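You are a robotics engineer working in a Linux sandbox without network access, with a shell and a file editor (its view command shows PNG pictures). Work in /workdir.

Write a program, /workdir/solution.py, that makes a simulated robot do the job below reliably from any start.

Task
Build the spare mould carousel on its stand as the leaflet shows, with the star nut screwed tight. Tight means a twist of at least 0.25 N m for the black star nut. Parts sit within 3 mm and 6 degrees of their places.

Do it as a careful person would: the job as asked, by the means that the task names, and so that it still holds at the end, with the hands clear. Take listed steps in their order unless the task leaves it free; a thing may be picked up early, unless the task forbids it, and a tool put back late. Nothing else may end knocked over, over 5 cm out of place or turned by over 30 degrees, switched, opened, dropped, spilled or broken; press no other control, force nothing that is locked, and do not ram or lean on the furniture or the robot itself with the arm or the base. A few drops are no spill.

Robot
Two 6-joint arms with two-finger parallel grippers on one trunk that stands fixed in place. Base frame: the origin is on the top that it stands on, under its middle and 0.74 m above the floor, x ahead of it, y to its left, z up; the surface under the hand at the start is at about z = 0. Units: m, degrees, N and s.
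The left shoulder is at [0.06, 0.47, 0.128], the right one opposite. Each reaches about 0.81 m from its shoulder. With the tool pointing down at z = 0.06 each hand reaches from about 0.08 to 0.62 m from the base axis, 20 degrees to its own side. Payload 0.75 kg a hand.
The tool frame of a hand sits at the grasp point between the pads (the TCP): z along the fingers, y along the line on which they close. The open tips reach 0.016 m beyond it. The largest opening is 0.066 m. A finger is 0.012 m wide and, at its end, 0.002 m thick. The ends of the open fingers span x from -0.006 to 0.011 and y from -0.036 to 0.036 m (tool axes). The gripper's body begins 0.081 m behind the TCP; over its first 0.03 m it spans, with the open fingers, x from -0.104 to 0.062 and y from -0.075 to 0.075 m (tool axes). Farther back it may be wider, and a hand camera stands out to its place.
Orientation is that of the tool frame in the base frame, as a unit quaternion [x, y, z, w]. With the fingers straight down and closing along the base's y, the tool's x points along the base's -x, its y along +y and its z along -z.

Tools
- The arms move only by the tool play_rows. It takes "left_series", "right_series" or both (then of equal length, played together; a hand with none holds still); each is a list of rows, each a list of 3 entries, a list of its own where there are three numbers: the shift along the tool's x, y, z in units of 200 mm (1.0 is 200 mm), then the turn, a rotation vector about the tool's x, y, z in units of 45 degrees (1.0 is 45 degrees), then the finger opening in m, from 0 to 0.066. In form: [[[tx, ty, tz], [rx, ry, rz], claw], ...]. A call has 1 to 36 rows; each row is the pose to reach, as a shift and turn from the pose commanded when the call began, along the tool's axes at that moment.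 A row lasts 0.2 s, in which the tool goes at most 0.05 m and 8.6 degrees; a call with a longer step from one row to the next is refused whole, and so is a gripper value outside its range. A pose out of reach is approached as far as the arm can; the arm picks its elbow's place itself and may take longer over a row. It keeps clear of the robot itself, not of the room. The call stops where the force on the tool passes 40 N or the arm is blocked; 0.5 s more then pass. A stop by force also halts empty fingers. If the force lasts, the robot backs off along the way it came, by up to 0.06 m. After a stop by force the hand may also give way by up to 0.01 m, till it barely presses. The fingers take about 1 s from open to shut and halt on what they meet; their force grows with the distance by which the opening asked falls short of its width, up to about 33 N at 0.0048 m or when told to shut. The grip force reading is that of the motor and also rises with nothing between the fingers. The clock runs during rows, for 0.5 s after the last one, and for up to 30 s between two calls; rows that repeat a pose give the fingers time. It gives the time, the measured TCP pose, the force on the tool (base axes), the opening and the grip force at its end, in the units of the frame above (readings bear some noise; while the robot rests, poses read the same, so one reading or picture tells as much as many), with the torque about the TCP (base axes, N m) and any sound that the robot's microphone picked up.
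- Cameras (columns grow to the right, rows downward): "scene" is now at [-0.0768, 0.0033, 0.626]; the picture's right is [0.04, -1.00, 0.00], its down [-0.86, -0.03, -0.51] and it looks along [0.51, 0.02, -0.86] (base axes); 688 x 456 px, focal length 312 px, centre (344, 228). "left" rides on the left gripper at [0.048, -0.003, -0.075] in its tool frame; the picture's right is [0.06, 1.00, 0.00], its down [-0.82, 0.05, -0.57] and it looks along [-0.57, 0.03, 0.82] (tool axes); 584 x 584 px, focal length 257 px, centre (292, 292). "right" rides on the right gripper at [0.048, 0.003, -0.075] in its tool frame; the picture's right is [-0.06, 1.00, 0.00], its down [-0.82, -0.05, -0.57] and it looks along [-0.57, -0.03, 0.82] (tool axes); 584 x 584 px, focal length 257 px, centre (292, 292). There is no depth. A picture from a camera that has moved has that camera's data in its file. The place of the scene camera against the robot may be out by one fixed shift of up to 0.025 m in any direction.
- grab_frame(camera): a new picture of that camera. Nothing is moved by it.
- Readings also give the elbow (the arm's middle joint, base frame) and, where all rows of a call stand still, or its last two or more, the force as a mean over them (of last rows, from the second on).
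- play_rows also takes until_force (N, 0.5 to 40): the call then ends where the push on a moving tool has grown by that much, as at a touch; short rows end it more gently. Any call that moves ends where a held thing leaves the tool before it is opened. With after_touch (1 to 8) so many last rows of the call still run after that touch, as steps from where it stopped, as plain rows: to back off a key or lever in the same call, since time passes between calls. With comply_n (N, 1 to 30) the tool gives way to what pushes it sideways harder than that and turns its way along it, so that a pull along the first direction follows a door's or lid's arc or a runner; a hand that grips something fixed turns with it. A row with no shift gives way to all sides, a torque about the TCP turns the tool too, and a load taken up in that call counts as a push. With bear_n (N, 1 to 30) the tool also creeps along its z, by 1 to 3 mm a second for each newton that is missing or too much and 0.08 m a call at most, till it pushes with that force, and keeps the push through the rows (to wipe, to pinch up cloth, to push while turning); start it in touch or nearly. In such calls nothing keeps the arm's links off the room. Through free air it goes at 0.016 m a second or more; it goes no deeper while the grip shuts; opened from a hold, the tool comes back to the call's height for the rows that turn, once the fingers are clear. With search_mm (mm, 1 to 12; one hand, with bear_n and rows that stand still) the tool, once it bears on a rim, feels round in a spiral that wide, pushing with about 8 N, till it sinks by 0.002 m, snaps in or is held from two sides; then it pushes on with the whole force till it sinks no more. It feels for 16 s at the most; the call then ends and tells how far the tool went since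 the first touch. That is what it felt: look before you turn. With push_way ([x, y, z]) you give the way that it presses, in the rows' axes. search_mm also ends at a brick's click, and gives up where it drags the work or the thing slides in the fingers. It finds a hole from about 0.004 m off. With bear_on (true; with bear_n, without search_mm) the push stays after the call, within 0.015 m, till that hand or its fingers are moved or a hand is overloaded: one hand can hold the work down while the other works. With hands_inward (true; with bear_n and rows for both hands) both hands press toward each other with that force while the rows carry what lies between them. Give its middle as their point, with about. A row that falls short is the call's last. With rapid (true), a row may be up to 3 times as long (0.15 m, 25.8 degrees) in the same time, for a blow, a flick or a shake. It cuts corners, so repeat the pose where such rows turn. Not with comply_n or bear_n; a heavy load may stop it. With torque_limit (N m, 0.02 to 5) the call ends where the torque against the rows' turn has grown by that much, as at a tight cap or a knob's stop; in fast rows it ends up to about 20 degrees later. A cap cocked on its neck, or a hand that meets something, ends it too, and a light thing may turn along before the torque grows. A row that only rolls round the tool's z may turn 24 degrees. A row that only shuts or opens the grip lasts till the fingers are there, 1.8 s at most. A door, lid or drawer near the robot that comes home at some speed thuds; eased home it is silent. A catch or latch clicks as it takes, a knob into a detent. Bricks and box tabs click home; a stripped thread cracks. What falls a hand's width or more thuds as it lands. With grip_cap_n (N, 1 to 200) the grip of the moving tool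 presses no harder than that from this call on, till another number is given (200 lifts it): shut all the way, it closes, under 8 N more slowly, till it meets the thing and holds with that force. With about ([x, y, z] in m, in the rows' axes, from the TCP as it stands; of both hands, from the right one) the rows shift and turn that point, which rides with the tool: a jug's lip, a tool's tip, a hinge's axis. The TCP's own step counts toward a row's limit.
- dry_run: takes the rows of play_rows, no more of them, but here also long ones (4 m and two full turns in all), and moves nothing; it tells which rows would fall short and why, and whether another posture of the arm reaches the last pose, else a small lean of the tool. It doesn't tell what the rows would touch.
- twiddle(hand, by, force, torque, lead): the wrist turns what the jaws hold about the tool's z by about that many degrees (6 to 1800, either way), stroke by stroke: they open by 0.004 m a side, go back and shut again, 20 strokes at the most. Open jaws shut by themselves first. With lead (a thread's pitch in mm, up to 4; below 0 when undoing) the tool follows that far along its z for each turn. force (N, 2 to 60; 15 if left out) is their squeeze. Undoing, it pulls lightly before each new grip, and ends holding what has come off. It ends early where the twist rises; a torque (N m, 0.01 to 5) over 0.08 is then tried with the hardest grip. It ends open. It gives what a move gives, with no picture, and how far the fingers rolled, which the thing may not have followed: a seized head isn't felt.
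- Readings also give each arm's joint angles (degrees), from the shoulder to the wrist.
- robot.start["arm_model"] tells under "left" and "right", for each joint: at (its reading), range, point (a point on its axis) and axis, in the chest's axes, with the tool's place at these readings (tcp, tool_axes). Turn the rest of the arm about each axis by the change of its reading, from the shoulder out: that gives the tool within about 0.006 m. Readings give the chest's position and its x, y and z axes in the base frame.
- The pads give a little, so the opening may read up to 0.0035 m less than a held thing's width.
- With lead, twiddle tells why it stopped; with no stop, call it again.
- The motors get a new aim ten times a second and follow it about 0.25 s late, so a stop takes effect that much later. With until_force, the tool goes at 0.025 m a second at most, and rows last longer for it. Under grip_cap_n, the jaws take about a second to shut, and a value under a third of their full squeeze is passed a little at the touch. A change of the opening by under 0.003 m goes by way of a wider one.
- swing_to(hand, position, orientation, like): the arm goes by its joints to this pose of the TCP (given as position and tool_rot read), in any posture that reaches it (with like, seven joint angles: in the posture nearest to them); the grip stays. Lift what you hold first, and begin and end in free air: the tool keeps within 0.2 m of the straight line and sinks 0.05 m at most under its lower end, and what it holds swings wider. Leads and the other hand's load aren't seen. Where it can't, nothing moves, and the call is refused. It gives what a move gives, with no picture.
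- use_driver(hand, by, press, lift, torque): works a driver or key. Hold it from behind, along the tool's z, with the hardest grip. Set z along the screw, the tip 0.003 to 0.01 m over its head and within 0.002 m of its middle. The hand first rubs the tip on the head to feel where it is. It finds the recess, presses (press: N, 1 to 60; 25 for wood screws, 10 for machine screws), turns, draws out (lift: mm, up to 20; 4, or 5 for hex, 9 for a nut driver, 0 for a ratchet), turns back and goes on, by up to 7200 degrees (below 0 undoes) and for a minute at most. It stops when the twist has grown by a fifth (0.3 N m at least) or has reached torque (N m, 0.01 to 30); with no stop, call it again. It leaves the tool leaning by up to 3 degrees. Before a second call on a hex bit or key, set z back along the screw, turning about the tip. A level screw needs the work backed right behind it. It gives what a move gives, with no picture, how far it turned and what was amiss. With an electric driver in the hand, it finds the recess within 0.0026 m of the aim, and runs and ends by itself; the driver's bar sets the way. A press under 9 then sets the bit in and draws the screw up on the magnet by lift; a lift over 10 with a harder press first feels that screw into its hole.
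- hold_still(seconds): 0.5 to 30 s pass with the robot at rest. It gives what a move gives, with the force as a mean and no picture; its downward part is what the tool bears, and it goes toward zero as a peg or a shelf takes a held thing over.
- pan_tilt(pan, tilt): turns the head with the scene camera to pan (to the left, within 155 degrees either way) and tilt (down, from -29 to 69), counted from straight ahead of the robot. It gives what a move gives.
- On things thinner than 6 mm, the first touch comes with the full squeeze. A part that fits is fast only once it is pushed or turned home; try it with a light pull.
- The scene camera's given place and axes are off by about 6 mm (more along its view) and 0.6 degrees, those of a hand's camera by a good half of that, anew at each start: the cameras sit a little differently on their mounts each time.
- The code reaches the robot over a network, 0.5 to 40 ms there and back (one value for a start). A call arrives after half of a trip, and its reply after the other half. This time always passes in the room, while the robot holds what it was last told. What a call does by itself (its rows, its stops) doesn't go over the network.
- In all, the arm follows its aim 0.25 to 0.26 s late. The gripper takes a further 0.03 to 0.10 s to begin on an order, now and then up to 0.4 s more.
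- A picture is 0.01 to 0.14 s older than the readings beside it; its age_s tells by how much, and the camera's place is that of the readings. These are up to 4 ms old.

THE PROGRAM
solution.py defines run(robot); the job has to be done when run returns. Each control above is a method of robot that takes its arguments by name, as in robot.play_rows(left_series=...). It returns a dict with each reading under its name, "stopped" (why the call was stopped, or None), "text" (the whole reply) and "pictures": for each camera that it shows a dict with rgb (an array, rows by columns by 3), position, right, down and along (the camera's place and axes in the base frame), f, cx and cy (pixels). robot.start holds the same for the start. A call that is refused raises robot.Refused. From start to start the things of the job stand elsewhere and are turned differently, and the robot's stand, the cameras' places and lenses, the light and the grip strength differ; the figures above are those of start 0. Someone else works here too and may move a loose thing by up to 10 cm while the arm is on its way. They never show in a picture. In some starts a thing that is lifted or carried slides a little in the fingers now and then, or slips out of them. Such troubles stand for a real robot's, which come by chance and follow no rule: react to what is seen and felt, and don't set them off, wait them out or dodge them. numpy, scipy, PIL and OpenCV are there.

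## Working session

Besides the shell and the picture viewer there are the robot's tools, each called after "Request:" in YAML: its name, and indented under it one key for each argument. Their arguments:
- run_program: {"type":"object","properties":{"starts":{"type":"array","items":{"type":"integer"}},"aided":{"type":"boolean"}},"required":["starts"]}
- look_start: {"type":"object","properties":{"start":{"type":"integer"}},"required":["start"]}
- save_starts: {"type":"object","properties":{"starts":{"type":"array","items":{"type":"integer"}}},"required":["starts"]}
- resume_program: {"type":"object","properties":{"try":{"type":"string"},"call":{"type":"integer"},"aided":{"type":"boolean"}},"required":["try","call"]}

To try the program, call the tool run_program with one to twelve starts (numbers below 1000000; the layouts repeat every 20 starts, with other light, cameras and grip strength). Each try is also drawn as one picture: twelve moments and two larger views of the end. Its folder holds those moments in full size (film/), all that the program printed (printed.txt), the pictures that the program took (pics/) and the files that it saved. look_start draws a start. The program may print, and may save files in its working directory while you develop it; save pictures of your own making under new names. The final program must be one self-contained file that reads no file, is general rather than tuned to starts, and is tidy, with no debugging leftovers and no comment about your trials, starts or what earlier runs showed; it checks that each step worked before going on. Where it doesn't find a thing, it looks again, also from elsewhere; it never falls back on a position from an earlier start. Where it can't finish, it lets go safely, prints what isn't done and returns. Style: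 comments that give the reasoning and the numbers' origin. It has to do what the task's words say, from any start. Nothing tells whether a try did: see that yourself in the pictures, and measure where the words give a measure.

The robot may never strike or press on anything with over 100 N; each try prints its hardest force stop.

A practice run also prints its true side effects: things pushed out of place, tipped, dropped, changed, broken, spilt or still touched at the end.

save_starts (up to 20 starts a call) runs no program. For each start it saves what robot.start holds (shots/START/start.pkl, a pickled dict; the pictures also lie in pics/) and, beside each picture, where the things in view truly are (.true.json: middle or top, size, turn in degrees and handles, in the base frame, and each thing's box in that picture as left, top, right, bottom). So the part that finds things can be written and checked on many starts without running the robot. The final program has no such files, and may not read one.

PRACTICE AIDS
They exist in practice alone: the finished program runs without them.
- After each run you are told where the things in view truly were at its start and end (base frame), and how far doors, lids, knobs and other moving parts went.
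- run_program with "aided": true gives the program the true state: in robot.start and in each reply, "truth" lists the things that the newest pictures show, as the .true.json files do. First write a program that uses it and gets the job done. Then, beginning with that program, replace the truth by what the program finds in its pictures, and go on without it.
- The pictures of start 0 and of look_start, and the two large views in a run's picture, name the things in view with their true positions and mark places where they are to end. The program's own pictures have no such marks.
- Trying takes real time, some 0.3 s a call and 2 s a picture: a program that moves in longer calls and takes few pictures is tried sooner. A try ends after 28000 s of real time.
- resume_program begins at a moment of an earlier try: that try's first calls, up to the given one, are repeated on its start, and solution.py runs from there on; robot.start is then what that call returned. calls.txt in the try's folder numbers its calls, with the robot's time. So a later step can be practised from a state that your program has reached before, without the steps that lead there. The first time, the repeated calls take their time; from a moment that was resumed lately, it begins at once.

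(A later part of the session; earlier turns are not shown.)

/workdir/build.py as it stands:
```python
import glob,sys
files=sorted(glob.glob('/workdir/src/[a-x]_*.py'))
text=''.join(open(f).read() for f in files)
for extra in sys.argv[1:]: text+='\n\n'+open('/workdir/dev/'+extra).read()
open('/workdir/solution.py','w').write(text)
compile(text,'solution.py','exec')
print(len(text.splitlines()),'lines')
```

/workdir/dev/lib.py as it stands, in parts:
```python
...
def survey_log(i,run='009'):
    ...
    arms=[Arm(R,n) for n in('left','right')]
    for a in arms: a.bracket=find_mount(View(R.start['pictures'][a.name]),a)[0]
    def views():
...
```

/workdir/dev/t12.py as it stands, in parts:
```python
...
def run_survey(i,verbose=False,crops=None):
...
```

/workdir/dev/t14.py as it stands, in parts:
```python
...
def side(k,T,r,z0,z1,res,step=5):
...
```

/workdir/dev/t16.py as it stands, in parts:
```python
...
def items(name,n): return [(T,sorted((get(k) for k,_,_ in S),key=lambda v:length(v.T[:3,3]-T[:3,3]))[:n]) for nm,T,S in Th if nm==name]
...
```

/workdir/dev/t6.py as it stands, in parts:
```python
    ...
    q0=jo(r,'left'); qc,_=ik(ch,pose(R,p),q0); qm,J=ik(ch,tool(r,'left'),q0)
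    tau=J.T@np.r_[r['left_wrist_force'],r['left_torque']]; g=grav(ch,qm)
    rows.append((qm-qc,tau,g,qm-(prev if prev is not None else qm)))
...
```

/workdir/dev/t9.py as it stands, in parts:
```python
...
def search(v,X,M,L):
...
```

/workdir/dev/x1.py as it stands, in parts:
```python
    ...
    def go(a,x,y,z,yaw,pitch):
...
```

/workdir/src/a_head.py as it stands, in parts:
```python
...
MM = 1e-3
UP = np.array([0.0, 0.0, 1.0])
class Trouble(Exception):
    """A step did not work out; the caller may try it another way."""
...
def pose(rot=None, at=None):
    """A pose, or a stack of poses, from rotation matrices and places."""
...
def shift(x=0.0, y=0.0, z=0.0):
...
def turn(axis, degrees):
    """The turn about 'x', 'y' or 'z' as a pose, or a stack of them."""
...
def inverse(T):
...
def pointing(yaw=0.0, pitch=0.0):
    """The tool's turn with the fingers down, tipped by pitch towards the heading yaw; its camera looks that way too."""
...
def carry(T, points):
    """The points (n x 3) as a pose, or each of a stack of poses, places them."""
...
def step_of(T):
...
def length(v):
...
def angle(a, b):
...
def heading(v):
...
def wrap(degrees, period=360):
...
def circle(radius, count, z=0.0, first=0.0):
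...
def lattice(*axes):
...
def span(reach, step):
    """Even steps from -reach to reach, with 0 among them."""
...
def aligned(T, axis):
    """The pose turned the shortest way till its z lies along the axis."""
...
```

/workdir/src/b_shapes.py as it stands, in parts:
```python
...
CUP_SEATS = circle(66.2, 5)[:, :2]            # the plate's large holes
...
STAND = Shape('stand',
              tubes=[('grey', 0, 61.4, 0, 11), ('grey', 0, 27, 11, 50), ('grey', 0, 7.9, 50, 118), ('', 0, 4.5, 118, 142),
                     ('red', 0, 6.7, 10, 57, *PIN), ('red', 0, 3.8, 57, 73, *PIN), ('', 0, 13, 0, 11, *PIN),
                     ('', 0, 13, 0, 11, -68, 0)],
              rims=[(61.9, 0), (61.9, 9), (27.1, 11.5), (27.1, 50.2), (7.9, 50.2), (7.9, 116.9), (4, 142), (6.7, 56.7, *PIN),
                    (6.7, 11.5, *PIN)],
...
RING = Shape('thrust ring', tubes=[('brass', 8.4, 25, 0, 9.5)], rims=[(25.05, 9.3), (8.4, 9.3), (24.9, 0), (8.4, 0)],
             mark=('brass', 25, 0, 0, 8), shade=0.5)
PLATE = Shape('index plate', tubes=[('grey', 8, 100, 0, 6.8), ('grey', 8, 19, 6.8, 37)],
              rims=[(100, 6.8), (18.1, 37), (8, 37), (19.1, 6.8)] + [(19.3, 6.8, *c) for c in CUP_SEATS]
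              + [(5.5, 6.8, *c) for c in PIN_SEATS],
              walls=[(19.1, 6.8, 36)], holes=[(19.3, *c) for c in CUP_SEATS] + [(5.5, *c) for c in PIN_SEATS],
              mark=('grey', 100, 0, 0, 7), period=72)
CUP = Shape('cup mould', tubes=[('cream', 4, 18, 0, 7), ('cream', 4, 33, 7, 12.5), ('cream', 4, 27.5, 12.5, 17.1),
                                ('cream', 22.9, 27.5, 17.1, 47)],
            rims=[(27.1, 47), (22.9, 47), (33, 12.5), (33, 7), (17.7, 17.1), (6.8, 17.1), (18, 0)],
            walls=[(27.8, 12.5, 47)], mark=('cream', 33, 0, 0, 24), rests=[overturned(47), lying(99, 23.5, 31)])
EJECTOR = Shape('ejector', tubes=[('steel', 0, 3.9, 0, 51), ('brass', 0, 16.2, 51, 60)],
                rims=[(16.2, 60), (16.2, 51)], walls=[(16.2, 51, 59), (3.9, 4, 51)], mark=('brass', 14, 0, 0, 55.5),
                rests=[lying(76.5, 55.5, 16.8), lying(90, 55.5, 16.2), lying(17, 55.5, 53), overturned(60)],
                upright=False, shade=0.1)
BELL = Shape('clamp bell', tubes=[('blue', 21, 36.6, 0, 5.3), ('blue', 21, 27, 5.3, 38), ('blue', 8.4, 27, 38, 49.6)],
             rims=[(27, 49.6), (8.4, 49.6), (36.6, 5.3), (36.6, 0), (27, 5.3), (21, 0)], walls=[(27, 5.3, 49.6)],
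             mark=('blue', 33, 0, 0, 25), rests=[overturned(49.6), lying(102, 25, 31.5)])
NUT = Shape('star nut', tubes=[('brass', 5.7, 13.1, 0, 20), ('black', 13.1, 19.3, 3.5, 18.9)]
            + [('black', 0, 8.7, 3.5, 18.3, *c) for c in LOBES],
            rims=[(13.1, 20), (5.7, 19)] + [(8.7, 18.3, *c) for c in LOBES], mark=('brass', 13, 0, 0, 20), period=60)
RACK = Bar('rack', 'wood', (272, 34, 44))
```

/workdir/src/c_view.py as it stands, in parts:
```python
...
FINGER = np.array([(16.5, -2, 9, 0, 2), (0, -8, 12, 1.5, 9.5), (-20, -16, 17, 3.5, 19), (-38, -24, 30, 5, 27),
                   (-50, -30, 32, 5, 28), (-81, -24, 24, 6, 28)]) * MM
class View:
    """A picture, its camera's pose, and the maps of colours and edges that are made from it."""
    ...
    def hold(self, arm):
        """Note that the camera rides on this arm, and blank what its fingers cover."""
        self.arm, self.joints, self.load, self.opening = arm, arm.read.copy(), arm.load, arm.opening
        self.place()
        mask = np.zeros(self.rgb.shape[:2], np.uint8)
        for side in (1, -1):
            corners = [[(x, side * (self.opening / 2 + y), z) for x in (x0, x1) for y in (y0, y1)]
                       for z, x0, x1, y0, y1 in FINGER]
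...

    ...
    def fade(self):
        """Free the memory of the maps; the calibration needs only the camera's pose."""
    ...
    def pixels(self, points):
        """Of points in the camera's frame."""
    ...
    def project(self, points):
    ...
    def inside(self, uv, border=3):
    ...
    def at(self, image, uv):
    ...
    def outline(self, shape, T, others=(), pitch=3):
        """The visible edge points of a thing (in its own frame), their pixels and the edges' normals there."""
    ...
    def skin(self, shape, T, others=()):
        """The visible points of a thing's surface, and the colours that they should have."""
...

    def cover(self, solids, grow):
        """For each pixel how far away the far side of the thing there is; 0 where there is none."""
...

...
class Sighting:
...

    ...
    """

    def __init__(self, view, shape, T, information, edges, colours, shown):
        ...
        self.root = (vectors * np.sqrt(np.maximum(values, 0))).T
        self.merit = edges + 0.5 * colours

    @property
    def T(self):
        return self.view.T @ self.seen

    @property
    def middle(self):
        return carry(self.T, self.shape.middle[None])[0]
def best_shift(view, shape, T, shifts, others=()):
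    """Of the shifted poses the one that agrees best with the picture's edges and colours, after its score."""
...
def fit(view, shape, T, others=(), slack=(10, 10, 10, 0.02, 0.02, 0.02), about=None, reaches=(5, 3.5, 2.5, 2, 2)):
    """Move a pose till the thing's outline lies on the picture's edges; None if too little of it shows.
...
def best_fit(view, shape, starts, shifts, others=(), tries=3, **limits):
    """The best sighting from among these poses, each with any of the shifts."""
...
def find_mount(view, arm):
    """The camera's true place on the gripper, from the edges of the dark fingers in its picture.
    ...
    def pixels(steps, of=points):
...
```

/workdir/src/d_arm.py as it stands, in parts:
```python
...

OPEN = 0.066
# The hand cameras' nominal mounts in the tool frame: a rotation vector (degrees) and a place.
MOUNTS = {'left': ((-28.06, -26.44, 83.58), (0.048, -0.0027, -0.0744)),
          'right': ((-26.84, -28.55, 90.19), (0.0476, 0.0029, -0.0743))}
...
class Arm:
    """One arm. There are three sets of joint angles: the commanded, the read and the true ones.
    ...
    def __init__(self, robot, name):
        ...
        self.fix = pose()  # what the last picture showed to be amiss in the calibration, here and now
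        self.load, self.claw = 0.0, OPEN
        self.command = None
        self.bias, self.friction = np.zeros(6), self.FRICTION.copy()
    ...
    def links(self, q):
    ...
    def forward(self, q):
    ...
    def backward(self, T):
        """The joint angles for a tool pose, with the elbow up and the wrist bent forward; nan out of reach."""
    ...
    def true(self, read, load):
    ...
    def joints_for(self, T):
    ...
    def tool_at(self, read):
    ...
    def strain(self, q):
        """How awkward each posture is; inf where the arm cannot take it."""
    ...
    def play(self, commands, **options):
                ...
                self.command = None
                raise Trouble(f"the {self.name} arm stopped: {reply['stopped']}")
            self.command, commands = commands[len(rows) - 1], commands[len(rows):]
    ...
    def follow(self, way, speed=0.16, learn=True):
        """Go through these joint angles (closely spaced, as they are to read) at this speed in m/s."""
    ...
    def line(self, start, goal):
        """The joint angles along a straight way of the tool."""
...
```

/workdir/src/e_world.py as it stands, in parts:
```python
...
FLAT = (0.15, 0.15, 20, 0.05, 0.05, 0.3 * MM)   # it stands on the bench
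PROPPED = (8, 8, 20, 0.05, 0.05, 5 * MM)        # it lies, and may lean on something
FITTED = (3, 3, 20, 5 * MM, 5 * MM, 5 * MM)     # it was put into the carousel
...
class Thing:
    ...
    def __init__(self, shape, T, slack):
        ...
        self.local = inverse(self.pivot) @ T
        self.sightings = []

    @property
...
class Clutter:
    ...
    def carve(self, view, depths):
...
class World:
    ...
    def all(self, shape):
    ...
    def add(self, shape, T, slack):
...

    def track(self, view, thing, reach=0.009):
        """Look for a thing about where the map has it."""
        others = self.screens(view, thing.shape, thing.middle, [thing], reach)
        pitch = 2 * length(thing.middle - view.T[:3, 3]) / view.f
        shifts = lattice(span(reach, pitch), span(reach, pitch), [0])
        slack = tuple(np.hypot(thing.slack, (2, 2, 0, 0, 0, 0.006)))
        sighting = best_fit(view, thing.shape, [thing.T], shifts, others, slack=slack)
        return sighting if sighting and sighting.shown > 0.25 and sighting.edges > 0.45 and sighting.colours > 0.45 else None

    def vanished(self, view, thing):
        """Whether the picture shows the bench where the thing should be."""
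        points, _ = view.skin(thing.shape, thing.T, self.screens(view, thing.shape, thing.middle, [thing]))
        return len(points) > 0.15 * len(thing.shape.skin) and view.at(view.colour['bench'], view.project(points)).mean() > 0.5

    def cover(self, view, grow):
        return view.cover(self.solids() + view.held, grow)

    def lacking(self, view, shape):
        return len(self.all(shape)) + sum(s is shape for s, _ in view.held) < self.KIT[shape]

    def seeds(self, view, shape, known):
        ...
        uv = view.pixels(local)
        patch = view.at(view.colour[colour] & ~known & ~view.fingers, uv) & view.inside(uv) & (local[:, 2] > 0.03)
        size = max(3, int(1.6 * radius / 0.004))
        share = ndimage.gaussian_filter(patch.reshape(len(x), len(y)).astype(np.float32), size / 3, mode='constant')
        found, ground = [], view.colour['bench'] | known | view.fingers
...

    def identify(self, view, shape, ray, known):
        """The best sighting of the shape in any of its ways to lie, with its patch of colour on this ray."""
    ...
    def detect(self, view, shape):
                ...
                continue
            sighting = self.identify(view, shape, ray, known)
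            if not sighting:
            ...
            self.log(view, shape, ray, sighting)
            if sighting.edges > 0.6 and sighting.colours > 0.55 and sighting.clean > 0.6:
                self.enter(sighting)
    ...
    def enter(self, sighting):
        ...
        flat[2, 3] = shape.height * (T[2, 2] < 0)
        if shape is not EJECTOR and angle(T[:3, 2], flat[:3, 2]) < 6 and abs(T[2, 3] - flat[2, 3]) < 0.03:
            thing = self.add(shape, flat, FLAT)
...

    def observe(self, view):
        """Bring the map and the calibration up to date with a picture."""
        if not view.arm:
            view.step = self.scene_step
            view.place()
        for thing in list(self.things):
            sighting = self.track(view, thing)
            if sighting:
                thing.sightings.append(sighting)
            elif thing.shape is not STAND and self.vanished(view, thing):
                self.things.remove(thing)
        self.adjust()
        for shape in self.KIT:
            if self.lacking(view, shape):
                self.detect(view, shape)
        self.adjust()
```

View /workdir/view/a.png

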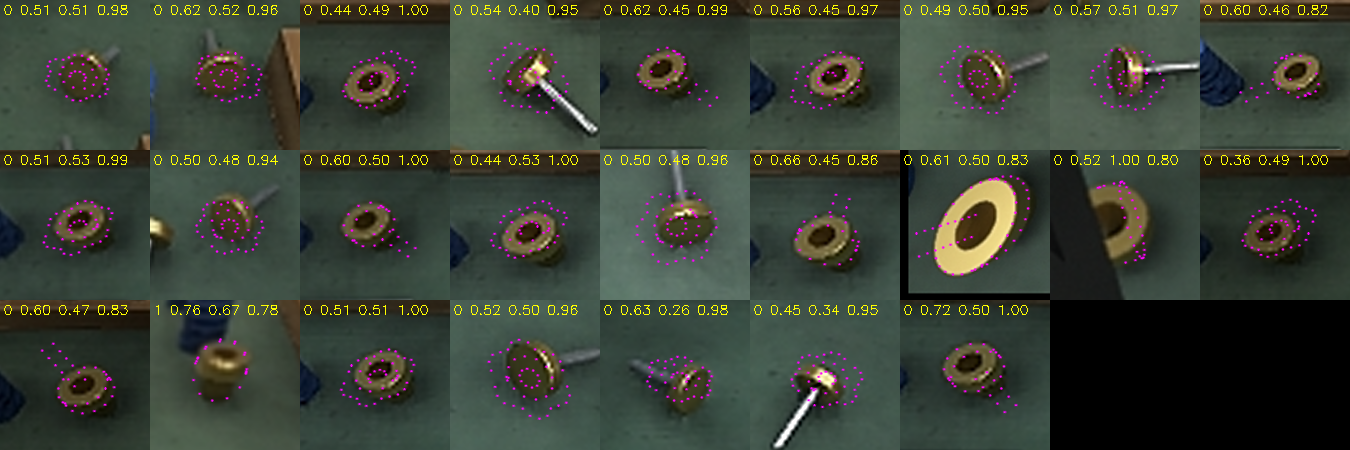

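```bash
cd /workdir; python3 - <<'E'
s=open('src/e_world.py').read()
s=s.replace('''        return len(self.all(shape)) + sum(s is shape for s, _ in view.held) < self.KIT[shape]
''','''        """A thing seen but once may be a look-alike, so it does not end the search."""
        sure = [t for t in self.all(shape) if len(t.sightings) != 1 or t.sightings[0].view is view]
        return len(sure) + sum(s is shape for s, _ in view.held) < self.KIT[shape]
''')
s=s.replace("& view.inside(uv) & (local[:, 2] > 0.03)\n","& view.inside(uv) & (local[:, 2] > 0.03)\n        patch &= length(local) < 2 * (eye[2] - z)  # seen from under 30 degrees, things are too much alike\n")
s=s.replace("sighting.edges > 0.6 and sighting.colours > 0.55 and sighting.clean > 0.6","sighting.edges > 0.6 and sighting.colours > 0.65 and sighting.clean > 0.7")
s=s.replace("    def identify(self, view, shape, ray, known):","    def identify(self, view, shape, ray):").replace("self.identify(view, shape, ray, known)","self.identify(view, shape, ray)")
s=s.replace("        self.sightings = []\n","        self.sightings, self.doubts = [], 0\n")
a=s.index("    def track(self"); b=s.index("    def cover(self")
s=s[:a]+'''    def track(self, view, thing, reach=0.009):
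        """Look for a thing about where the map has it. None if too little of it is in sight to tell."""
        local = carry(inverse(view.T), thing.middle[None])
        if local[0, 2] < 0.02 or not view.inside(view.pixels(local), -thing.shape.reach / local[0, 2] * view.f)[0]:
            return None
        others = self.screens(view, thing.shape, thing.middle, [thing], reach)
        pitch = max(2 * length(local[0]) / view.f, reach / 8)
        shifts = lattice(span(reach, pitch), span(reach, pitch), [0])
        score, T = best_shift(view, thing.shape, thing.T, shifts, others)
        sighting = fit(view, thing.shape, T, others, slack=tuple(np.hypot(thing.slack, (2, 2, 0, 0, 0, 0.006))))
        return sighting if sighting and sighting.shown > 0.25 else None

    def vanished(self, view, thing):
        """Whether the picture shows the bench where the thing should be."""
        points, _ = view.skin(thing.shape, thing.T, self.screens(view, thing.shape, thing.middle, [thing]))
        return len(points) > 0.15 * len(thing.shape.skin) and view.at(view.colour['bench'], view.project(points)).mean() > 0.5

'''+s[b:]
a=s.index("    def observe(self")
s=s[:a]+'''    def observe(self, view):
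        """Bring the map and the calibration up to date with a picture. Returns the things' sightings in it."""
        if not view.arm:
            view.step = self.scene_step
            view.place()
        for thing in list(self.things):
            sighting = self.track(view, thing)
            if sighting and sighting.good:
                thing.doubts = 0
                # The sharpest sightings are kept, and the newest.
                thing.sightings = sorted(thing.sightings, key=lambda s: s.range * (s.view.arm is not None))[:9] + [sighting]
            elif sighting and thing.shape is not STAND:
                thing.doubts += sighting.shown > 0.6 and sighting.range < 0.4
                if self.vanished(view, thing) or thing.doubts > min(2, len(thing.sightings) - 1):
                    self.things.remove(thing)
        self.adjust()
        count = len(self.history)
        for thing, sighting in self.seen_in(view).items():
            if sighting.miss > 6 and sighting.edges > 0.7 and sighting.range < 0.25 and thing.shape not in (STAND, RACK):
                thing.sightings.remove(sighting)  # it has been nudged
                self.things.remove(thing)
                self.enter(sighting)
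        for shape in self.KIT:
            if self.lacking(view, shape):
                self.detect(view, shape)
        if len(self.history) > count:
            self.adjust()
        return self.seen_in(view)

    def seen_in(self, view):
        return {t: t.sightings[-1] for t in self.things if t.sightings and t.sightings[-1].view is view}
'''
s=s.replace("abs(T[2, 3] - flat[2, 3]) < 0.03:","abs(T[2, 3] - flat[2, 3]) < 0.004 + 0.04 * sighting.range:")
open('src/e_world.py','w').write(s)
s=open('src/c_view.py').read()
s=s.replace("        self.merit = edges + 0.5 * colours\n","        self.merit, self.good = edges + 0.5 * colours, edges > 0.45 and colours > 0.5\n        self.range = length(self.middle - view.T[:3, 3])\n")
s=s.replace('''        self.place()
        mask = np.zeros''','''        self.place()
        if arm.part:
            self.held = [(arm.part, self.tool @ arm.in_hand)]
        mask = np.zeros''')
open('src/c_view.py','w').write(s)
s=open('src/d_arm.py').read()
s=s.replace("        self.load, self.claw = 0.0, OPEN\n","        self.claw, self.part, self.in_hand = OPEN, None, None  # in_hand: the held part's pose in the tool frame\n")
s=s.replace('''    @property
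    def mount(self):''','''    @property
    def load(self):
        return MASS[self.part] if self.part else 0.0

    @property
    def mount(self):''')
s=s.replace("OPEN = 0.066\n","OPEN = 0.066\nMASS = {RING: 0.14, PLATE: 0.45, CUP: 0.06, EJECTOR: 0.08, BELL: 0.08, NUT: 0.08}  # kg\n")
s=s.replace('''                raise Trouble(f"the {self.name}''','''                raise Trouble(f"the {self.name}''')
open('src/d_arm.py','w').write(s)
E
cat > src/f_plan.py <<'E'


# ---------------------------------------------------------------------------------------------------------------------
# Planning
# ---------------------------------------------------------------------------------------------------------------------

PAD = np.array([3, 0, 16.5]) * MM  # the middle of the fingertips in the tool frame
HOVER = 0.045                      # how far before a grasp the hand stops to look


def gripper_balls():
    """The gripper as balls (x, y, z, radius): one finger, with y counted from its pad, and the body."""
    finger = []
    for z in np.array([15.5, 11, 5, -2, -10, -20, -32, -46, -62]) * MM:
        x0, x1, y0, y1 = (np.interp(-z, -FINGER[:, 0], column) for column in FINGER.T[1:])
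        r = (y1 - y0) / 2
        finger += [(x, y0 + r, z, r) for x in np.linspace(x0 + r, x1 - r, 3)]
    body = [(x, y, -95, 15) for x in (-9, 9) for y in np.linspace(-62, 62, 8)]    # the fingers' rail
    body += [(53, 0, -90, 16), (32, 0, -96, 14), (-28, 0, -95, 16), (-52, 0, -112, 18)]  # the hand camera, brackets
    body += [(x, y, z, 19) for x in (-80, -102) for y in (-9, 9) for z in (-118, -138)]  # the unused depth camera
    body += [(0, 0, z, 34) for z in (-130, -165, -200)]                           # the wrist
    return np.array(finger), np.array(body) * MM


FINGER_BALLS, BODY_BALLS = gripper_balls()


class Grip:
    """A way to hold a part: across its axis at this height and width (mm), the axis this far from the fingertips.

    With a tilt the tool leans by that much from the axis; above 0 its camera is on the low side, where it sees most.
    """

    def __init__(self, height, width, bite, tilt, cost=0.0):
        self.width, self.tilt, self.cost = width * MM, tilt, cost
        self.pose = shift(z=height * MM) @ pointing(0, tilt) @ pose(at=UP * bite * MM - PAD)


def grips(height, width, bite, tilts, best=15, cost=0.0):
    return [Grip(height, width, bite, t, cost + ((t - best) / 45) ** 2) for t in tilts]


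UPRIGHT_TILTS = (-15, 0, 15, 30)
LYING_TILTS = (-45, 45, 60, 90, -90, 120, 135)
GRIPS = {
    RING: grips(6, 50, 3.5, (0, 12, 25), best=20),
    PLATE: grips(24, 38, 9, (0, 15, 25), best=5),
    CUP: grips(35, 55, 8, UPRIGHT_TILTS + LYING_TILTS) + grips(22, 55, 6, (180, 160, -135)),
    EJECTOR: grips(55.5, 32.4, 5, (0, 20, 35, 45, 55, 65, 77, 90, 105, 120, -35, -45, -55, -77, -105, 180), best=40)
    + grips(42, 7.8, 3, (77, 100, -77, -100), best=77, cost=2),
    BELL: grips(41, 54, 6, UPRIGHT_TILTS + LYING_TILTS, best=5) + grips(22, 54, 6, (180, 160, -135)),
    NUT: grips(11, 41, 6, (0,), best=0) + grips(11, 41, 5, (20, 45, 90, 135, 180), cost=2),
}


class Seat:
    """Where a part is to go. It comes down its own axis, and the heights count from its final pose.

    entry: where it hangs clear of everything for a last look
    mouth: where it is about to touch what guides it
    drop: where it is let go
    base: the thing that it goes on or in
    """

    def __init__(self, T, entry, mouth, drop=0.0, base=None):
        self.T, self.entry, self.mouth, self.drop, self.base = T, entry, mouth, drop, base


def level(T):
    """A round thing's pose, turned about its axis till its y is level."""
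    across = np.cross(UP, T[:3, 2])
    if length(across) < 0.1:
        return T
    across /= length(across)
    return pose(np.stack([np.cross(across, T[:3, 2]), across, T[:3, 2]], 1), T[:3, 3])


class Planner:
    """Finds postures and ways among the things on the map, given as a list of (shape, pose), and the clutter."""

    def __init__(self, world, solids):
        self.world, self.solids = world, solids

    def distance(self, points, reach):
        """From each point to the nearest obstacle but the bench; exact up to the reach."""
        flat = points.reshape(-1, 3)
        out = self.world.clutter.distance(flat) - 2 * MM
        for shape, T in self.solids:
            offset = flat - carry(T, shape.middle[None])
            near = np.flatnonzero(np.einsum('ij,ij->i', offset, offset) < (shape.reach + reach) ** 2)
            out[near] = np.minimum(out[near], shape.distance(carry(inverse(T), flat[near])))
        return out.reshape(points.shape[:-1])

    @staticmethod
    def balls(opening):
        finger = FINGER_BALLS + [0, opening / 2, 0, 0]
        return np.vstack([finger, finger * [1, -1, 1, 1], BODY_BALLS])

    def room(self, tools, opening):
        """The gripper's room at each pose: 0 where it may touch something, 1 and more where it has plenty."""
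        balls = self.balls(opening)
        centres = carry(tools, balls[:, :3])
        # The fingertips are placed to a millimetre; farther back, errors of the map and of the tilt add up.
        least, plenty = (np.interp(-balls[:, 2], [0, 0.08], ends) * MM for ends in ([0.5, 3], [8, 22]))
        gaps = np.minimum(self.distance(centres, 0.06), centres[..., 2] + np.where(balls[:, 2] > 0, 6 * MM, 0)) - balls[:, 3]
        above = (centres[..., 2] > balls[:, 3]).all(-1)
        return np.where(above, ((gaps - least) / plenty).min(-1), -1)

    def costs(self, arm, tools, opening, own):
        """The cost of each short way, given as poses of the tool along the last axis but two.

        own: the shape that is between the fingers and its poses, which the open fingers have to clear
        """
        out = np.full(tools.shape[:-3], np.inf)
        chosen = tools[..., 0, 2, 2] < -0.35  # the fingers point at least 20 degrees down
        q = arm.backward(tools[chosen])
        steady = abs(np.diff(q, axis=-2)).max((-1, -2)) < 40
        out[chosen] = np.where(steady, arm.strain(q).max(-1), np.inf)
        chosen = np.isfinite(out)
        if chosen.any():
            room = np.minimum(self.room(tools[chosen], opening).min(-1), 1)
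            shape, poses = own
            balls = self.balls(opening)
            local = carry(inverse(np.broadcast_to(poses, tools[..., 0, :, :].shape)[chosen]) @ tools[chosen][:, 0], balls[:, :3])
            room[(shape.distance(local) - balls[:, 3]).min(-1) < 0.5 * MM] = -1
            out[chosen] += np.where(room > 0, 4 * (1 - room) ** 2, np.inf)
        return out

    @staticmethod
    def turns(shape):
        """The turns about a part's axis at which it may be gripped. The nut's hollows take the pads."""
        return turn('z', {PLATE: np.arange(0, 360, 6), NUT: np.arange(0, 360, 60)}.get(shape, np.arange(0, 360, 15)))

    def picks(self, arm, shape, poses, grip, play=7 * MM):
        """The tool's poses and their costs for gripping a part at each of these poses from each side."""
        tools = poses[:, None] @ self.turns(shape) @ grip.pose
        ways = [tools @ shift(z=-back) for back in (0, HOVER / 3, HOVER)] + [shift(z=0.04) @ tools]
        costs = self.costs(arm, np.stack(ways, 2), min(OPEN, grip.width + 2 * play), (shape, poses[:, None]))
        return tools, costs + grip.cost + 0.5 * (tools[..., 2, 1] / 0.5) ** 2  # the jaws had best close level

    def places(self, arm, shape, seats, in_part, width, turns=None):
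        """The same for setting it on each of these seats, turned each way, with the tool at this pose in its frame."""
        poses = np.array([shift(z=s.drop) @ s.T for s in seats])[:, None] @ (self.turns(shape) if turns is None else turns)
        heights = np.array([np.linspace(0, s.entry - s.drop, 4) for s in seats])
        tools = poses @ in_part
        return tools, self.costs(arm, shift(z=heights[:, None]) @ tools[:, :, None], min(OPEN, width + 8 * MM), (shape, poses))

    def way(self, arm, goal):
        """Joint angles from here to the goal, no higher than it takes to have room: a part may slip."""
        start, end = arm.read, arm.joints_for(goal)
        if not np.isfinite(end).all():
            raise Trouble('out of reach')

        def raised(q, height):
            T = arm.tool_at(q)
            inward = (arm.shoulder - T[:3, 3]) * [1, 1, 0]
            for share in (0, 0.05, 0.1, 0.2, 0.3):
                up = arm.joints_for(pose(at=share * inward + UP * max(height - T[2, 3], 0)) @ T)
                if np.isfinite(arm.strain(up)) and abs(up - q).max() < 70:
                    return up
            return q - [0, min(35, 110 * max(height - T[2, 3], 0)), 0, 0, 0, 0]  # leaning back always lifts

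        best = (np.inf, None)
        for height in [0] + list(np.arange(min(arm.tool[2, 3], goal[2, 3]) + 0.02, 0.36, 0.025)):
            corners = [start, raised(start, height), raised(end, height), end]
            q = np.vstack([np.linspace(a, b, 2 + int(abs(b - a).max() / 2.5))[1:] for a, b in zip(corners, corners[1:])])
            tools = arm.tool_at(q)
            room = self.room(tools, arm.opening)
            _, elbow, wrist, _ = arm.links(q)
            forearm = np.linspace(wrist[:, :3, 3], elbow[:, :3, 3], 6, axis=1)[:, :4]
            room = np.minimum(room, (self.distance(forearm, 0.06).min(1) - 0.03) / 0.02)
            if arm.part:
                hull = carry(tools @ arm.in_hand, arm.part.hull)
                room = np.minimum(room, np.minimum(self.distance(hull, 0.03), hull[..., 2]).min(1) / 0.02)
            # Near its ends a way cannot have more room than they have.
            tips = tools[:, :3, 3]
            wanted = np.minimum(1, np.minimum(*(room[k] - 0.15 + length(tips - tips[k]) / 0.12 for k in (0, -1))))
            lack = np.maximum(wanted - room, 0).max()
            if lack < best[0]:
                best = (lack, q, ((room < 0) & (room < wanted)).any())
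            if lack == 0:
                break
        if best[2]:
            raise Trouble('no free way')
        return best[1]
E
cat > src/g_job.py <<'E'


# ---------------------------------------------------------------------------------------------------------------------
# The job
# ---------------------------------------------------------------------------------------------------------------------

ORDER = (RING, PLATE, CUP, EJECTOR, BELL, NUT)
# Poses of the left hand (x, y, z, yaw, pitch), mirrored for the right one. All are higher than anything on the bench.
PARKED = (0.27, 0.43, 0.3, 0, 0)  # out of the scene camera's sight of the parts and out of the other arm's way
LOOKOUTS = ((0.33, 0.14, 0.23, -50, 10), (0.45, 0.3, 0.22, 0, 0), (0.3, 0.34, 0.22, 20, -10), (0.16, 0.17, 0.22, -100, 0))
POST_TOP = STAND.height


def stance(arm, x, y, z, yaw, pitch):
    return shift(x, -arm.side * y, z) @ pointing(-arm.side * yaw, pitch)


class Plan:
    def __init__(self, cost, thing=None, arm=None, grip=None, tool=None, play=None, seats=None):
        self.cost, self.thing, self.arm, self.grip, self.tool, self.play, self.seats = cost, thing, arm, grip, tool, play, seats


class Job:
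    def __init__(self, robot):
        self.robot = robot
        self.arms = [Arm(robot, 'left'), Arm(robot, 'right')]
        self.world = World(self.arms)
        self.out = None  # the arm that is over the bench
        self.mats = {}   # the mat's colour in each camera
        for name, picture in robot.start['pictures'].items():
            view = View(picture)
            self.mats[name] = view.bench
            for arm in self.arms:
                if arm.name == name:
                    arm.bracket, _ = find_mount(view, arm)

    def say(self, *words):
        pass

    # -- looking

    def picture(self, arm=None):
        name = arm.name if arm else 'scene'
        view = View(self.robot.grab_frame(camera=name)['pictures'][name], self.mats[name])
        if arm:
            view.hold(arm)
        return view

    def look(self, arm=None):
        """Take a picture, measure what the hand holds, and update the map. Returns the sightings of the map's things."""
        view = self.picture(arm)
        if arm and arm.part:
            self.measure_held(view, arm)
        seen = self.world.observe(view)
        if arm:
            arm.fix = view.tool @ inverse(arm.forward(arm.true(arm.read, arm.load)))
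        if not arm or length(view.T[:3, 3] - [0, 0, 0]) > 0:
            self.world.carve(view)
        self.noted(view, seen)
        view.fade()
        return seen

    def noted(self, view, seen):
        pass

    def measure_held(self, view, arm):
        """The jaws fix a part across; it may still have slid along the pads or swung about them."""
        pads = view.tool @ pose(at=PAD - 0.006 * UP)
        part = inverse(pads) @ view.tool @ arm.in_hand
        for swing, slide in ((5, 0.004), (40, 0.014)):
            starts = pads @ turn('y', span(swing, 5)) @ part
            shifts = lattice(span(slide, 0.001 + slide / 14), [0], span(slide, 0.001 + slide / 14)) @ pads[:3, :3].T
            sighting = best_fit(view, arm.part, starts, shifts, slack=(3, 10, 5, 0.01, 0.002, 0.01), about=pads, reaches=(8, 5, 3, 2, 2))
            if sighting and sighting.edges > 0.6 and sighting.colours > 0.6:
                break
        self.say('held', sighting and (sighting.edges, sighting.colours, step_of(inverse(arm.in_hand) @ inverse(view.tool) @ sighting.T) * K))
        if not (sighting and sighting.good):
            raise Trouble(f'the {arm.part.name} is not seen in the fingers')
        arm.in_hand = inverse(view.tool) @ sighting.T
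        view.held = [(arm.part, sighting.T)]

    def survey(self):
        """Map the bench and calibrate: first from the head, then from each hand."""
        for arm in self.arms:
            arm.follow(np.linspace(arm.read, arm.joints_for(stance(arm, *PARKED)), 30)[1:])
        self.robot.pan_tilt(pan=0, tilt=60)
        views = [self.picture()]
        self.noted(views[0], self.world.observe(views[0]))
        for arm in self.arms:
            for k, lookout in enumerate(LOOKOUTS):
                arm.follow(np.linspace(arm.read, arm.joints_for(stance(arm, *lookout)), 30)[1:])
                views.append(self.picture(arm))
                if k < 2 and self.world.things:
                    self.world.align(views[-1])
                self.noted(views[-1], self.world.observe(views[-1]))
            arm.follow(np.linspace(arm.read, arm.joints_for(stance(arm, *PARKED)), 30)[1:])
        for view in views:
            self.world.carve(view)
            view.fade()

    # -- moving

    def planner(self, *without):
        return Planner(self.world, self.world.solids(without))

    def park(self):
        if self.out:
            self.travel(self.out, stance(self.out, *PARKED))
            self.out = None

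    def travel(self, arm, goal):
        if self.out is not arm:
            self.park()
        self.out = arm
        arm.fix = pose()
        arm.follow(self.planner().way(arm, goal))

    def settle(self, arm, goal, point, tolerance=0.8 * MM):
        """Bring the tool to a pose till this point of it is there. Each move ends about 0.7 mm off, at random."""
        for _ in range(6):
            miss = (carry(arm.tool, point[None]) - carry(goal, point[None]))[0]
            if length(miss * [1, 1, 0.5]) < tolerance and length(step_of(inverse(goal) @ arm.tool)[:3]) < np.radians(1):
                break
            arm.follow(arm.line(arm.tool, goal), speed=0.06)
            tolerance *= 1.1
        self.say('settled', _, miss * 1e3)

    # -- what is where

    def best(self, shape):
        return max(self.world.all(shape), key=lambda t: sum(s.merit / s.range for s in t.sightings), default=None)

    def seats(self, shape):
        """The places of the parts of this shape in the carousel, as far as it stands."""
        stand = self.best(STAND)

        def on_post(z, base=stand):
            return Seat(stand.T @ shift(z=z), POST_TOP + 8 * MM - z, POST_TOP + 3 * MM - z, base=base)

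        ring = 50.2 * MM
        plate = ring + RING.height
        cups = plate + (6.8 - 7) * MM
        bell = cups + 12.5 * MM
        if shape is RING:
            return [on_post(ring)]
        if shape is PLATE:
            return [on_post(plate)]
        if shape is CUP:
            return [Seat(t.T @ shift(x * MM, y * MM, -0.2 * MM), 0.02, 0.01, base=t) for t in self.seated(PLATE) for x, y in CUP_SEATS]
        if shape is EJECTOR:
            return [Seat(t.T @ shift(z=(17.1 - 51) * MM), 0.089, 0.056, 0.038, base=t) for t in self.seated(CUP)]
        if shape is BELL:
            seat = on_post(bell)
            seat.mouth = 0.038
            return [seat]
        return [on_post(bell + BELL.height)]

    @staticmethod
    def sits(thing, seat):
        """Whether a part is at a seat; a little stricter than the task's 3 mm and 6 degrees."""
        off = inverse(seat.T) @ thing.T
        turned = thing.shape is PLATE and abs(wrap(heading(off[:3, 0]), 72)) > 3
        return length(carry(off, thing.shape.middle[None])[0] - thing.shape.middle) < 2.7 * MM and angle(off[:3, 2], UP) < 5 and not turned

    def seated(self, shape):
        seats = self.seats(shape)
        return [t for t in self.world.all(shape) if any(self.sits(t, s) for s in seats)]

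    def vacant(self, shape):
        return [s for s in self.seats(shape) if not any(self.sits(t, s) for t in self.world.all(shape))]

    def loose(self, shape):
        seated = self.seated(shape)
        return [t for t in self.world.all(shape) if t not in seated]

    # -- plans

    def place_costs(self, arm, shape, seats, grip, planner):
        """For each side from which a part may be gripped, the least cost of setting it on one of the seats."""
        count = len(planner.turns(shape))
        if grip.width < 0.01 and seats[0].base or shape is NUT and seats[0].base and grip.tilt:
            return np.full(count, np.inf)
        costs = planner.places(arm, shape, seats, grip.pose, grip.width, turn('z', np.arange(0, 360, 6 if shape is PLATE else 15)))[1].min(0)
        if shape is PLATE and seats[0].base:  # only five of its turns fit the pin
            return np.tile(costs.reshape(5, -1).min(0), 5)
        return np.full(count, costs.min())

    def rest_pose(self, thing):
        return level(thing.T) if not thing.shape.period else thing.T

    def plan(self, things, seats):
        """The best way to take one of these things to one of these seats."""
        shape, best = things[0].shape, Plan(np.inf)
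        for arm in self.arms:
            for grip in GRIPS[shape]:
                onward = self.place_costs(arm, shape, seats, grip, self.planner(*things[:len(things) == 1]))
                if not np.isfinite(onward).any():
                    continue
                for thing in things:
                    for play, extra in ((7 * MM, 0), (3.5 * MM, 1.5)):
                        tools, costs = self.planner(thing).picks(arm, shape, self.rest_pose(thing)[None], grip, play)
                        costs = costs[0] + onward + extra + 0.3 * (arm is not self.out) + 2 * (len(thing.sightings) < 2)
                        if costs.min() < best.cost:
                            best = Plan(costs.min(), thing, arm, grip, tools[0, costs.argmin()], play, seats)
        return best

    def spots(self, thing):
        """Open places on the bench, away from the carousel, best first."""
        points = lattice(np.arange(0.08, 0.56, 0.02), np.arange(-0.4, 0.41, 0.02), [0.02])
        points = points[length((points - self.best(STAND).middle)[:, :2]) > 0.19]
        room = self.planner(thing).distance(points, 0.1) - thing.shape.reach
        merit = np.where(room > 0.012, np.minimum(room, 0.05) - 0.03 * length(points - thing.middle), -np.inf)
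        spots = []
        while len(spots) < 10 and np.isfinite(merit.max()):
            spots.append(points[merit.argmax()] * [1, 1, 0])
            merit[length(points - points[merit.argmax()]) < 0.09] = -np.inf
        return spots

    def plan_move(self, thing, seats, future=()):
        """The best way to lay a part down elsewhere or otherwise, so that it can be taken to its seat from there."""
        shape = thing.shape
        rests = [shape.rests[0][::3 if shape is EJECTOR else 99]] + [r[::3] for r in shape.rests[1:] if shape is not EJECTOR and len(r) > 1]
        poses = np.array([pose(at=spot - carry(r, shape.middle[None])[0] * [1, 1, 0]) @ r for spot in self.spots(thing) for r in np.vstack(rests)])
        now, later = self.planner(thing), Planner(self.world, self.world.solids([thing]) + list(future))
        stops = [Seat(T, 0.03, 0.01, 0.5 * MM) for T in poses]
        onward = 12 + 10 * (poses[:, 2, 2] < 0.9)  # if it cannot go on from there, upright is nearer to it than lying
        best = Plan(np.inf)
        for arm in self.arms:
            for grip in GRIPS[shape]:
                final = self.place_costs(arm, shape, seats, grip, later).min()
                if np.isfinite(final):
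                    onward = np.minimum(onward, final + later.picks(arm, shape, poses, grip)[1].min(1))
        for arm in self.arms:
            for grip in GRIPS[shape]:
                for play, extra in ((7 * MM, 0), (3.5 * MM, 1.5)):
                    tools, costs = now.picks(arm, shape, self.rest_pose(thing)[None], grip, play)
                    if costs.min() + extra + onward.min() < best.cost:
                        total = costs.min() + extra + onward + now.places(arm, shape, stops, grip.pose, grip.width)[1].min(1)
                        total += length(poses[:, :3, 3] - thing.middle)
                        if total.min() < best.cost:
                            best = Plan(total.min(), thing, arm, grip, tools[0, costs.argmin()], play, [stops[total.argmin()]])
        return best

    # -- handling

    def pick(self, plan):
        arm, thing, shape, grip = plan.arm, plan.thing, plan.thing.shape, plan.grip
        arm.claw = min(OPEN, grip.width + 2 * plan.play)
        tool, before = plan.tool, thing.T
        self.travel(arm, tool @ shift(z=-HOVER))
        seen = self.look(arm)
        # The map may have a new entry for it, if it has been nudged.
        thing = min((t for t in seen if t.shape is shape), key=lambda t: length(t.middle - plan.thing.middle), default=None)
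        if thing is None or length(thing.middle - carry(before, shape.middle[None])[0]) > 0.015 or angle(thing.T[:3, 2], before[:3, 2]) > 20:
            raise Trouble(f'the {shape.name} is not where it was')
        in_part = inverse(before) @ tool
        now = thing.T if shape.period else pose(aligned(before, thing.T[:3, 2])[:3, :3], thing.T[:3, 3])
        tool = now @ in_part
        self.say('pick', shape.name, 'moved', (tool[:3, 3] - plan.tool[:3, 3]) * 1e3, 'room', self.planner(thing).room(tool, arm.claw))
        self.settle(arm, tool @ shift(z=-0.8 * HOVER), PAD, 1.5 * MM)
        arm.follow(arm.line(arm.tool, tool), speed=0.06)
        self.settle(arm, tool, PAD, 1.2 * MM)
        reply = arm.grip(0)
        self.say('grip', arm.opening, reply[arm.name + '_grasp_force'])
        if not grip.width - 7 * MM < arm.opening < grip.width + 4 * MM:
            raise Trouble(f'the fingers did not close on the {shape.name}')
        self.world.things.remove(thing)
        arm.part, arm.in_hand = shape, inverse(arm.tool) @ now
        arm.in_hand[1, 3] -= carry(arm.in_hand, (in_part @ pose(at=PAD))[None, :3, 3] * UP)[0, 1]  # the jaws centre it
        arm.follow(arm.line(arm.tool, shift(z=0.04) @ arm.tool), speed=0.08, learn=False)

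    def aim(self, arm, seats, width):
        """The seat, and the held part's pose on it, that the arm can best go to as it holds the part now."""
        shape = arm.part
        turns = turn('z', np.arange(0, 360, 72 if shape is PLATE and seats[0].base else 7.5))
        tools, costs = self.planner().places(arm, shape, seats, inverse(arm.in_hand), width, turns)
        costs += np.nan_to_num(length(arm.backward(tools) - arm.read)) / 400
        if not np.isfinite(costs.min()):
            raise Trouble(f'the {shape.name} cannot be set as it is held')
        k, j = np.unravel_index(costs.argmin(), costs.shape)
        return seats[k], seats[k].T @ turns[j]

    def place(self, arm, seats, width):
        shape = arm.part
        seat, goal = self.aim(arm, seats, width)
        self.travel(arm, goal @ shift(z=seat.entry * bool(seat.base)) @ inverse(arm.in_hand) if seat.base else shift(z=seat.entry) @ goal @ inverse(arm.in_hand))
        self.look(arm)
        if seat.base:
            seat = min(self.seats(shape), key=lambda s: length(s.T[:3, 3] - seat.T[:3, 3]))
            goal = seat.T @ turn('z', heading((inverse(seat.T) @ goal)[:3, 0]) if shape is not PLATE else 72 * round(heading((inverse(seat.T) @ goal)[:3, 0]) / 72))

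        def tool(height):
            return shift(z=height) @ goal @ inverse(arm.in_hand)

        def height():
            return ((arm.tool @ arm.in_hand)[:3, 3] - goal[:3, 3])[2]

        self.settle(arm, tool(seat.entry), arm.in_hand[:3, 3], 2 * MM)
        self.settle(arm, tool(seat.mouth), arm.in_hand[:3, 3])
        self.checkpoint(arm, 'mouth')
        if shape is NUT and seat.base:
            return self.screw(arm, tool)
        reply = arm.follow(arm.line(arm.tool, tool(seat.drop - 1 * MM)), speed=0.03, learn=False)
        self.say('down', ((arm.tool @ arm.in_hand)[:3, 3] - goal[:3, 3]) * 1e3, reply[arm.name + '_wrist_force'])
        self.checkpoint(arm, 'down')
        arm.grip(min(OPEN, width + 8 * MM))
        arm.part = None
        thing = self.world.add(shape, goal, FITTED if seat.base else PROPPED if goal[2, 2] < 0.9 else FLAT)
        arm.follow(arm.line(arm.tool, shift(z=max(0.05, seat.entry - seat.drop)) @ arm.tool), speed=0.08)
        seen = self.look(arm)
        self.say('placed', thing in seen, step_of(inverse(goal) @ thing.T) * K)

    def checkpoint(self, arm, tag):
        pass

    def screw(self, arm, tool):
        raise Trouble('not yet')

    def carry_out(self, plan):
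        self.say('PLAN', plan.thing.shape.name, plan.thing.middle, plan.arm.name, 'tilt', plan.grip.tilt, 'cost', plan.cost, 'final' if plan.seats[0].base else plan.seats[0].T[:3, 3])
        self.pick(plan)
        self.place(plan.arm, plan.seats, plan.grip.width)

    def future(self):
        """The plate and the cups as they will stand."""
        plate = self.seats(PLATE)[0].T
        return [(PLATE, plate)] + [(CUP, plate @ shift(x * MM, y * MM)) for x, y in CUP_SEATS]

    def future_seats(self, shape):
        plate = self.seats(PLATE)[0].T
        base = self.best(STAND)
        if shape is CUP:
            return [Seat(plate @ shift(x * MM, y * MM, 0.05), 0.02, 0.01, base=base) for x, y in CUP_SEATS]
        if shape is EJECTOR:
            return [Seat(plate @ shift(x * MM, y * MM, -0.034), 0.089, 0.056, 0.038, base=base) for x, y in CUP_SEATS]
        return self.seats(shape)

    def in_the_way(self):
        """The loose parts that could not be taken once the plate and the cups stand over them."""
        found, axis = [], self.best(STAND).middle
        for thing in [t for shape in ORDER[2:] for t in self.world.all(shape)]:
            gap = length((carry(thing.T, thing.shape.hull) - axis)[:, :2]).min() - PLATE.radius
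            if gap < 0.1:
                later = Planner(self.world, self.world.solids([thing]) + self.future())
                cost = min(later.picks(arm, thing.shape, self.rest_pose(thing)[None], grip)[1].min() for arm in self.arms for grip in GRIPS[thing.shape])
                if gap < 0.005 or cost > 3.5:
                    found.append(thing)
        return found

    def advance(self, shape):
        """One pick and one place towards seating the parts of this shape."""
        if shape in (RING, PLATE):
            for thing in self.in_the_way():
                plan = self.plan_move(thing, self.future_seats(thing.shape), self.future())
                if plan.thing:
                    return self.carry_out(plan)
        things, seats = self.loose(shape), self.vacant(shape)
        if not things:
            raise Trouble(f'no {shape.name} is in sight')
        plan = self.plan(things, seats)
        if plan.cost > 7:
            plan = min([plan] + [self.plan_move(t, seats) for t in things], key=lambda p: p.cost + 3 * (p is not plan))
        if not plan.thing:
            raise Trouble(f'there is no way to take a {shape.name}')
        self.carry_out(plan)

    def build(self):
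        self.survey()
        for shape in ORDER:
            for _ in range(12):
                if not self.vacant(shape):
                    break
                self.advance(shape)
        self.park()


def run(robot):
    Job(robot).build()
E
cat > dev/dbg.py <<'E'
import pickle,time,traceback,sys
K=np.r_[[57.3]*3,[1e3]*3]
np.set_printoptions(precision=2,suppress=True,linewidth=220,legacy='1.25')
class Spy:
    def __init__(s,robot): s._r=robot; s.start=robot.start; s.Refused=robot.Refused; s.n=0; s.truth=None; s.t=0; s.calls=[]
    def __getattr__(s,name):
        f=getattr(s._r,name)
        def g(**k):
            s.n+=1; r=f(**k); s.truth=r.get('truth') or s.truth; s.t=r.get('time_s',s.t)
            s.calls.append((name,k,{a:b for a,b in r.items() if a!='pictures'}))
            if name not in('play_rows','grab_frame','swing_to','hold_still','pan_tilt') or r.get('stopped') or 'sound' in r.get('text','') or any(o in k for o in('bear_n','torque_limit')):
                say('   >>',name,{a:b for a,b in k.items() if 'series' not in a},r.get('stopped'),'|',' / '.join(l for l in r['text'].split('\n') if not l.startswith(('left_','right_','chest','head','time_s')))[:500])
            return r
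        return g
LOG=open('log.txt','w'); SPY=[None]
def say(*w): print('%3d'%SPY[0].n,*[('%.4g'%x if isinstance(x,(float,np.floating)) else x) for x in w],file=LOG,flush=True)
def _say(self,*w): say(*w)
Job.say=_say
def _noted(self,view,seen):
    im=view.rgb[:,:,::-1].copy(); w=self.world
    for sh,T,col,ot in [(t.shape,t.T,(255,0,255) if t in seen else (0,0,255),w.screens(view,t.shape,t.middle,[t])) for t in w.things]+[(s,T,(255,255,0),()) for s,T in view.held]:
        if carry(inverse(view.T)@T,sh.middle[None])[0,2]<.02: continue
        for u in view.outline(sh,T,ot,pitch=5)[1]: cv2.circle(im,tuple((u*16).astype(int).tolist()),10,col,-1,cv2.LINE_AA,4)
    cv2.imwrite('o%03d.jpg'%SPY[0].n,im,[1,90])
    pickle.dump(dict(T=view.T,f=view.f,bench=view.bench,tool=view.tool,opening=view.opening,held=[(s.name,T) for s,T in view.held],things=[(t.shape.name,t.T,t in seen) for t in w.things],truth=SPY[0].truth,name=view.arm.name if view.arm else 'scene',mount=view.arm.mount if view.arm else None),open('v%03d.pkl'%SPY[0].n,'wb'))
    say('  look',view.arm.name if view.arm else 'scene','step',view.step*K,' '.join('%s%d/%.0f'%(t.shape.name.split()[-1][:2],s.edges*10,s.miss) for t,s in seen.items() if s.range<.3),'| map',len(w.things))
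Job.noted=_noted
def run(robot):
    SPY[0]=spy=Spy(robot); t=time.process_time(); job=Job(spy)
    try: job.build()
    except Exception: say(traceback.format_exc()); print('EXC',traceback.format_exc()[-200:])
    for a in job.arms: say(a.errors[:12],a.bias,a.friction)
    say('cpu',time.process_time()-t)
    pickle.dump(spy.calls,open('calls.pkl','wb'))
E
python3 build.py dbg.py; cd dev; cat > t19.py <<'E'
from t12 import *
import lib
lib.K=np.r_[[57.3]*3,[1e3]*3]
def make_job(i):
    w,V=run_survey(i)
    for v in V: w.carve(v)
    j=Job.__new__(Job); j.world=w; j.arms=w.arms; j.out=None; return j
def show(p): 
    if not p.thing: print('none'); return
    print(p.thing.shape.name,p.thing.middle,p.arm.name,'tilt',p.grip.tilt,'play',p.play,'cost %.1f'%p.cost,'q',p.arm.backward(p.tool).round(),'final' if p.seats[0].base else (p.seats[0].T[:3,3],p.seats[0].T[:3,2]))
def apply(j,p):
    j.world.things.remove(p.thing); p.arm.part=p.thing.shape; p.arm.in_hand=inverse(p.tool)@p.thing.T; p.arm.read=p.arm.backward(shift(z=.04)@p.tool); p.arm.opening=p.grip.width
    seat,goal=j.aim(p.arm,p.seats,p.grip.width); j.planner().way(p.arm,shift(z=seat.entry)@goal@inverse(p.arm.in_hand)); p.arm.part=None
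    t=j.world.add(p.thing.shape,goal,FLAT); t.sightings=p.thing.sightings
for i in map(int,sys.argv[1:]):
    j=make_job(i); t=time.time()
    def co(p): show(p); apply(j,p)
    j.carry_out=co
    try:
      for shape in ORDER:
        for _ in range(12):
            if not j.vacant(shape): break
            j.advance(shape)
    except Trouble as e: print('TROUBLE',e)
    print(i,'time',time.time()-t)
E
python3 t19.py 0
```

```text
1691 lines
cup mould [ 0.42 -0.02  0.02] right tilt 15 play 0.007 cost 0.8 q [52. 40. 67. -2. 59.  8.] (array([ 0.54, -0.36,  0.  ]), array([0., 0., 1.]))
cup mould [0.2  0.02 0.02] right tilt 15 play 0.007 cost 0.5 q [75. 26. 90. -2. 49.  7.] (array([ 0.16, -0.06,  0.  ]), array([0., 0., 1.]))
star nut [0.39 0.16 0.01] left tilt 0 play 0.007 cost 0.6 q [ 44.  27.  92.   0.  61. -14.] (array([0.36, 0.3 , 0.  ]), array([0., 0., 1.]))
thrust ring [0.5  0.39 0.  ] left tilt 12 play 0.007 cost 2.7 q [ 12.  20. 105.  -4.  43.  16.] final
index plate [0.17 0.25 0.02] left tilt 0 play 0.007 cost 0.6 q [ 63.  -6. 138.   0.  48.  18.] final
cup mould [ 0.16 -0.06  0.02] left tilt 15 play 0.007 cost 0.5 q [80. 32. 80. -2. 53.  6.] final
cup mould [ 0.54 -0.36  0.02] right tilt 15 play 0.007 cost 0.5 q [14. 24. 94. -2. 47.  7.] final
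cup mould [ 0.2  -0.15  0.02] left tilt 30 play 0.007 cost 0.8 q [79. 42. 65. -6. 43. 12.] final
cup mould [ 0.32 -0.12  0.02] right tilt 15 play 0.007 cost 1.6 q [ 52.  15. 109.   3.  42. -10.] final
cup mould [ 0.3  -0.21  0.02] right tilt 30 play 0.007 cost 2.6 q [  30.   14.  115.   33.   63. -122.] final
ejector [ 0.15 -0.28  0.01] right tilt 35 play 0.007 cost 1.2 q [ 58.  22. 113.   6.  87.   6.] final
ejector [0.11 0.01 0.01] left tilt 45 play 0.007 cost 1.8 q [ 73.  16. 114.  35.  33. 109.] final
ejector [ 0.59 -0.29  0.01] right tilt 65 play 0.007 cost 2.3 q [  24.   32.   84.   -9.   45. -105.] final
ejector [ 0.11 -0.18  0.01] right tilt 65 play 0.007 cost 2.5 q [  95.   -4.  140.  -27.   43. -136.] final
ejector [ 0.49 -0.25  0.01] right tilt 77 play 0.007 cost 6.2 q [  34.   33.   82.  -13.   74. -143.] (array([ 0.34, -0.22,  0.  ]), array([-0.69,  0.69,  0.23]))
ejector [ 0.32 -0.2   0.01] right tilt 35 play 0.007 cost 1.4 q [ 70.  26. 105. -39.  74. -45.] final
clamp bell [ 0.44 -0.17  0.02] right tilt 30 play 0.007 cost 1.4 q [ 31.  19. 105.  33.  38. -66.] final
star nut [0.36 0.3  0.01] left tilt 0 play 0.007 cost 1.4 q [ 30.  11. 118.   0.  51.  -8.] final
0 time 14.199911117553711
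```

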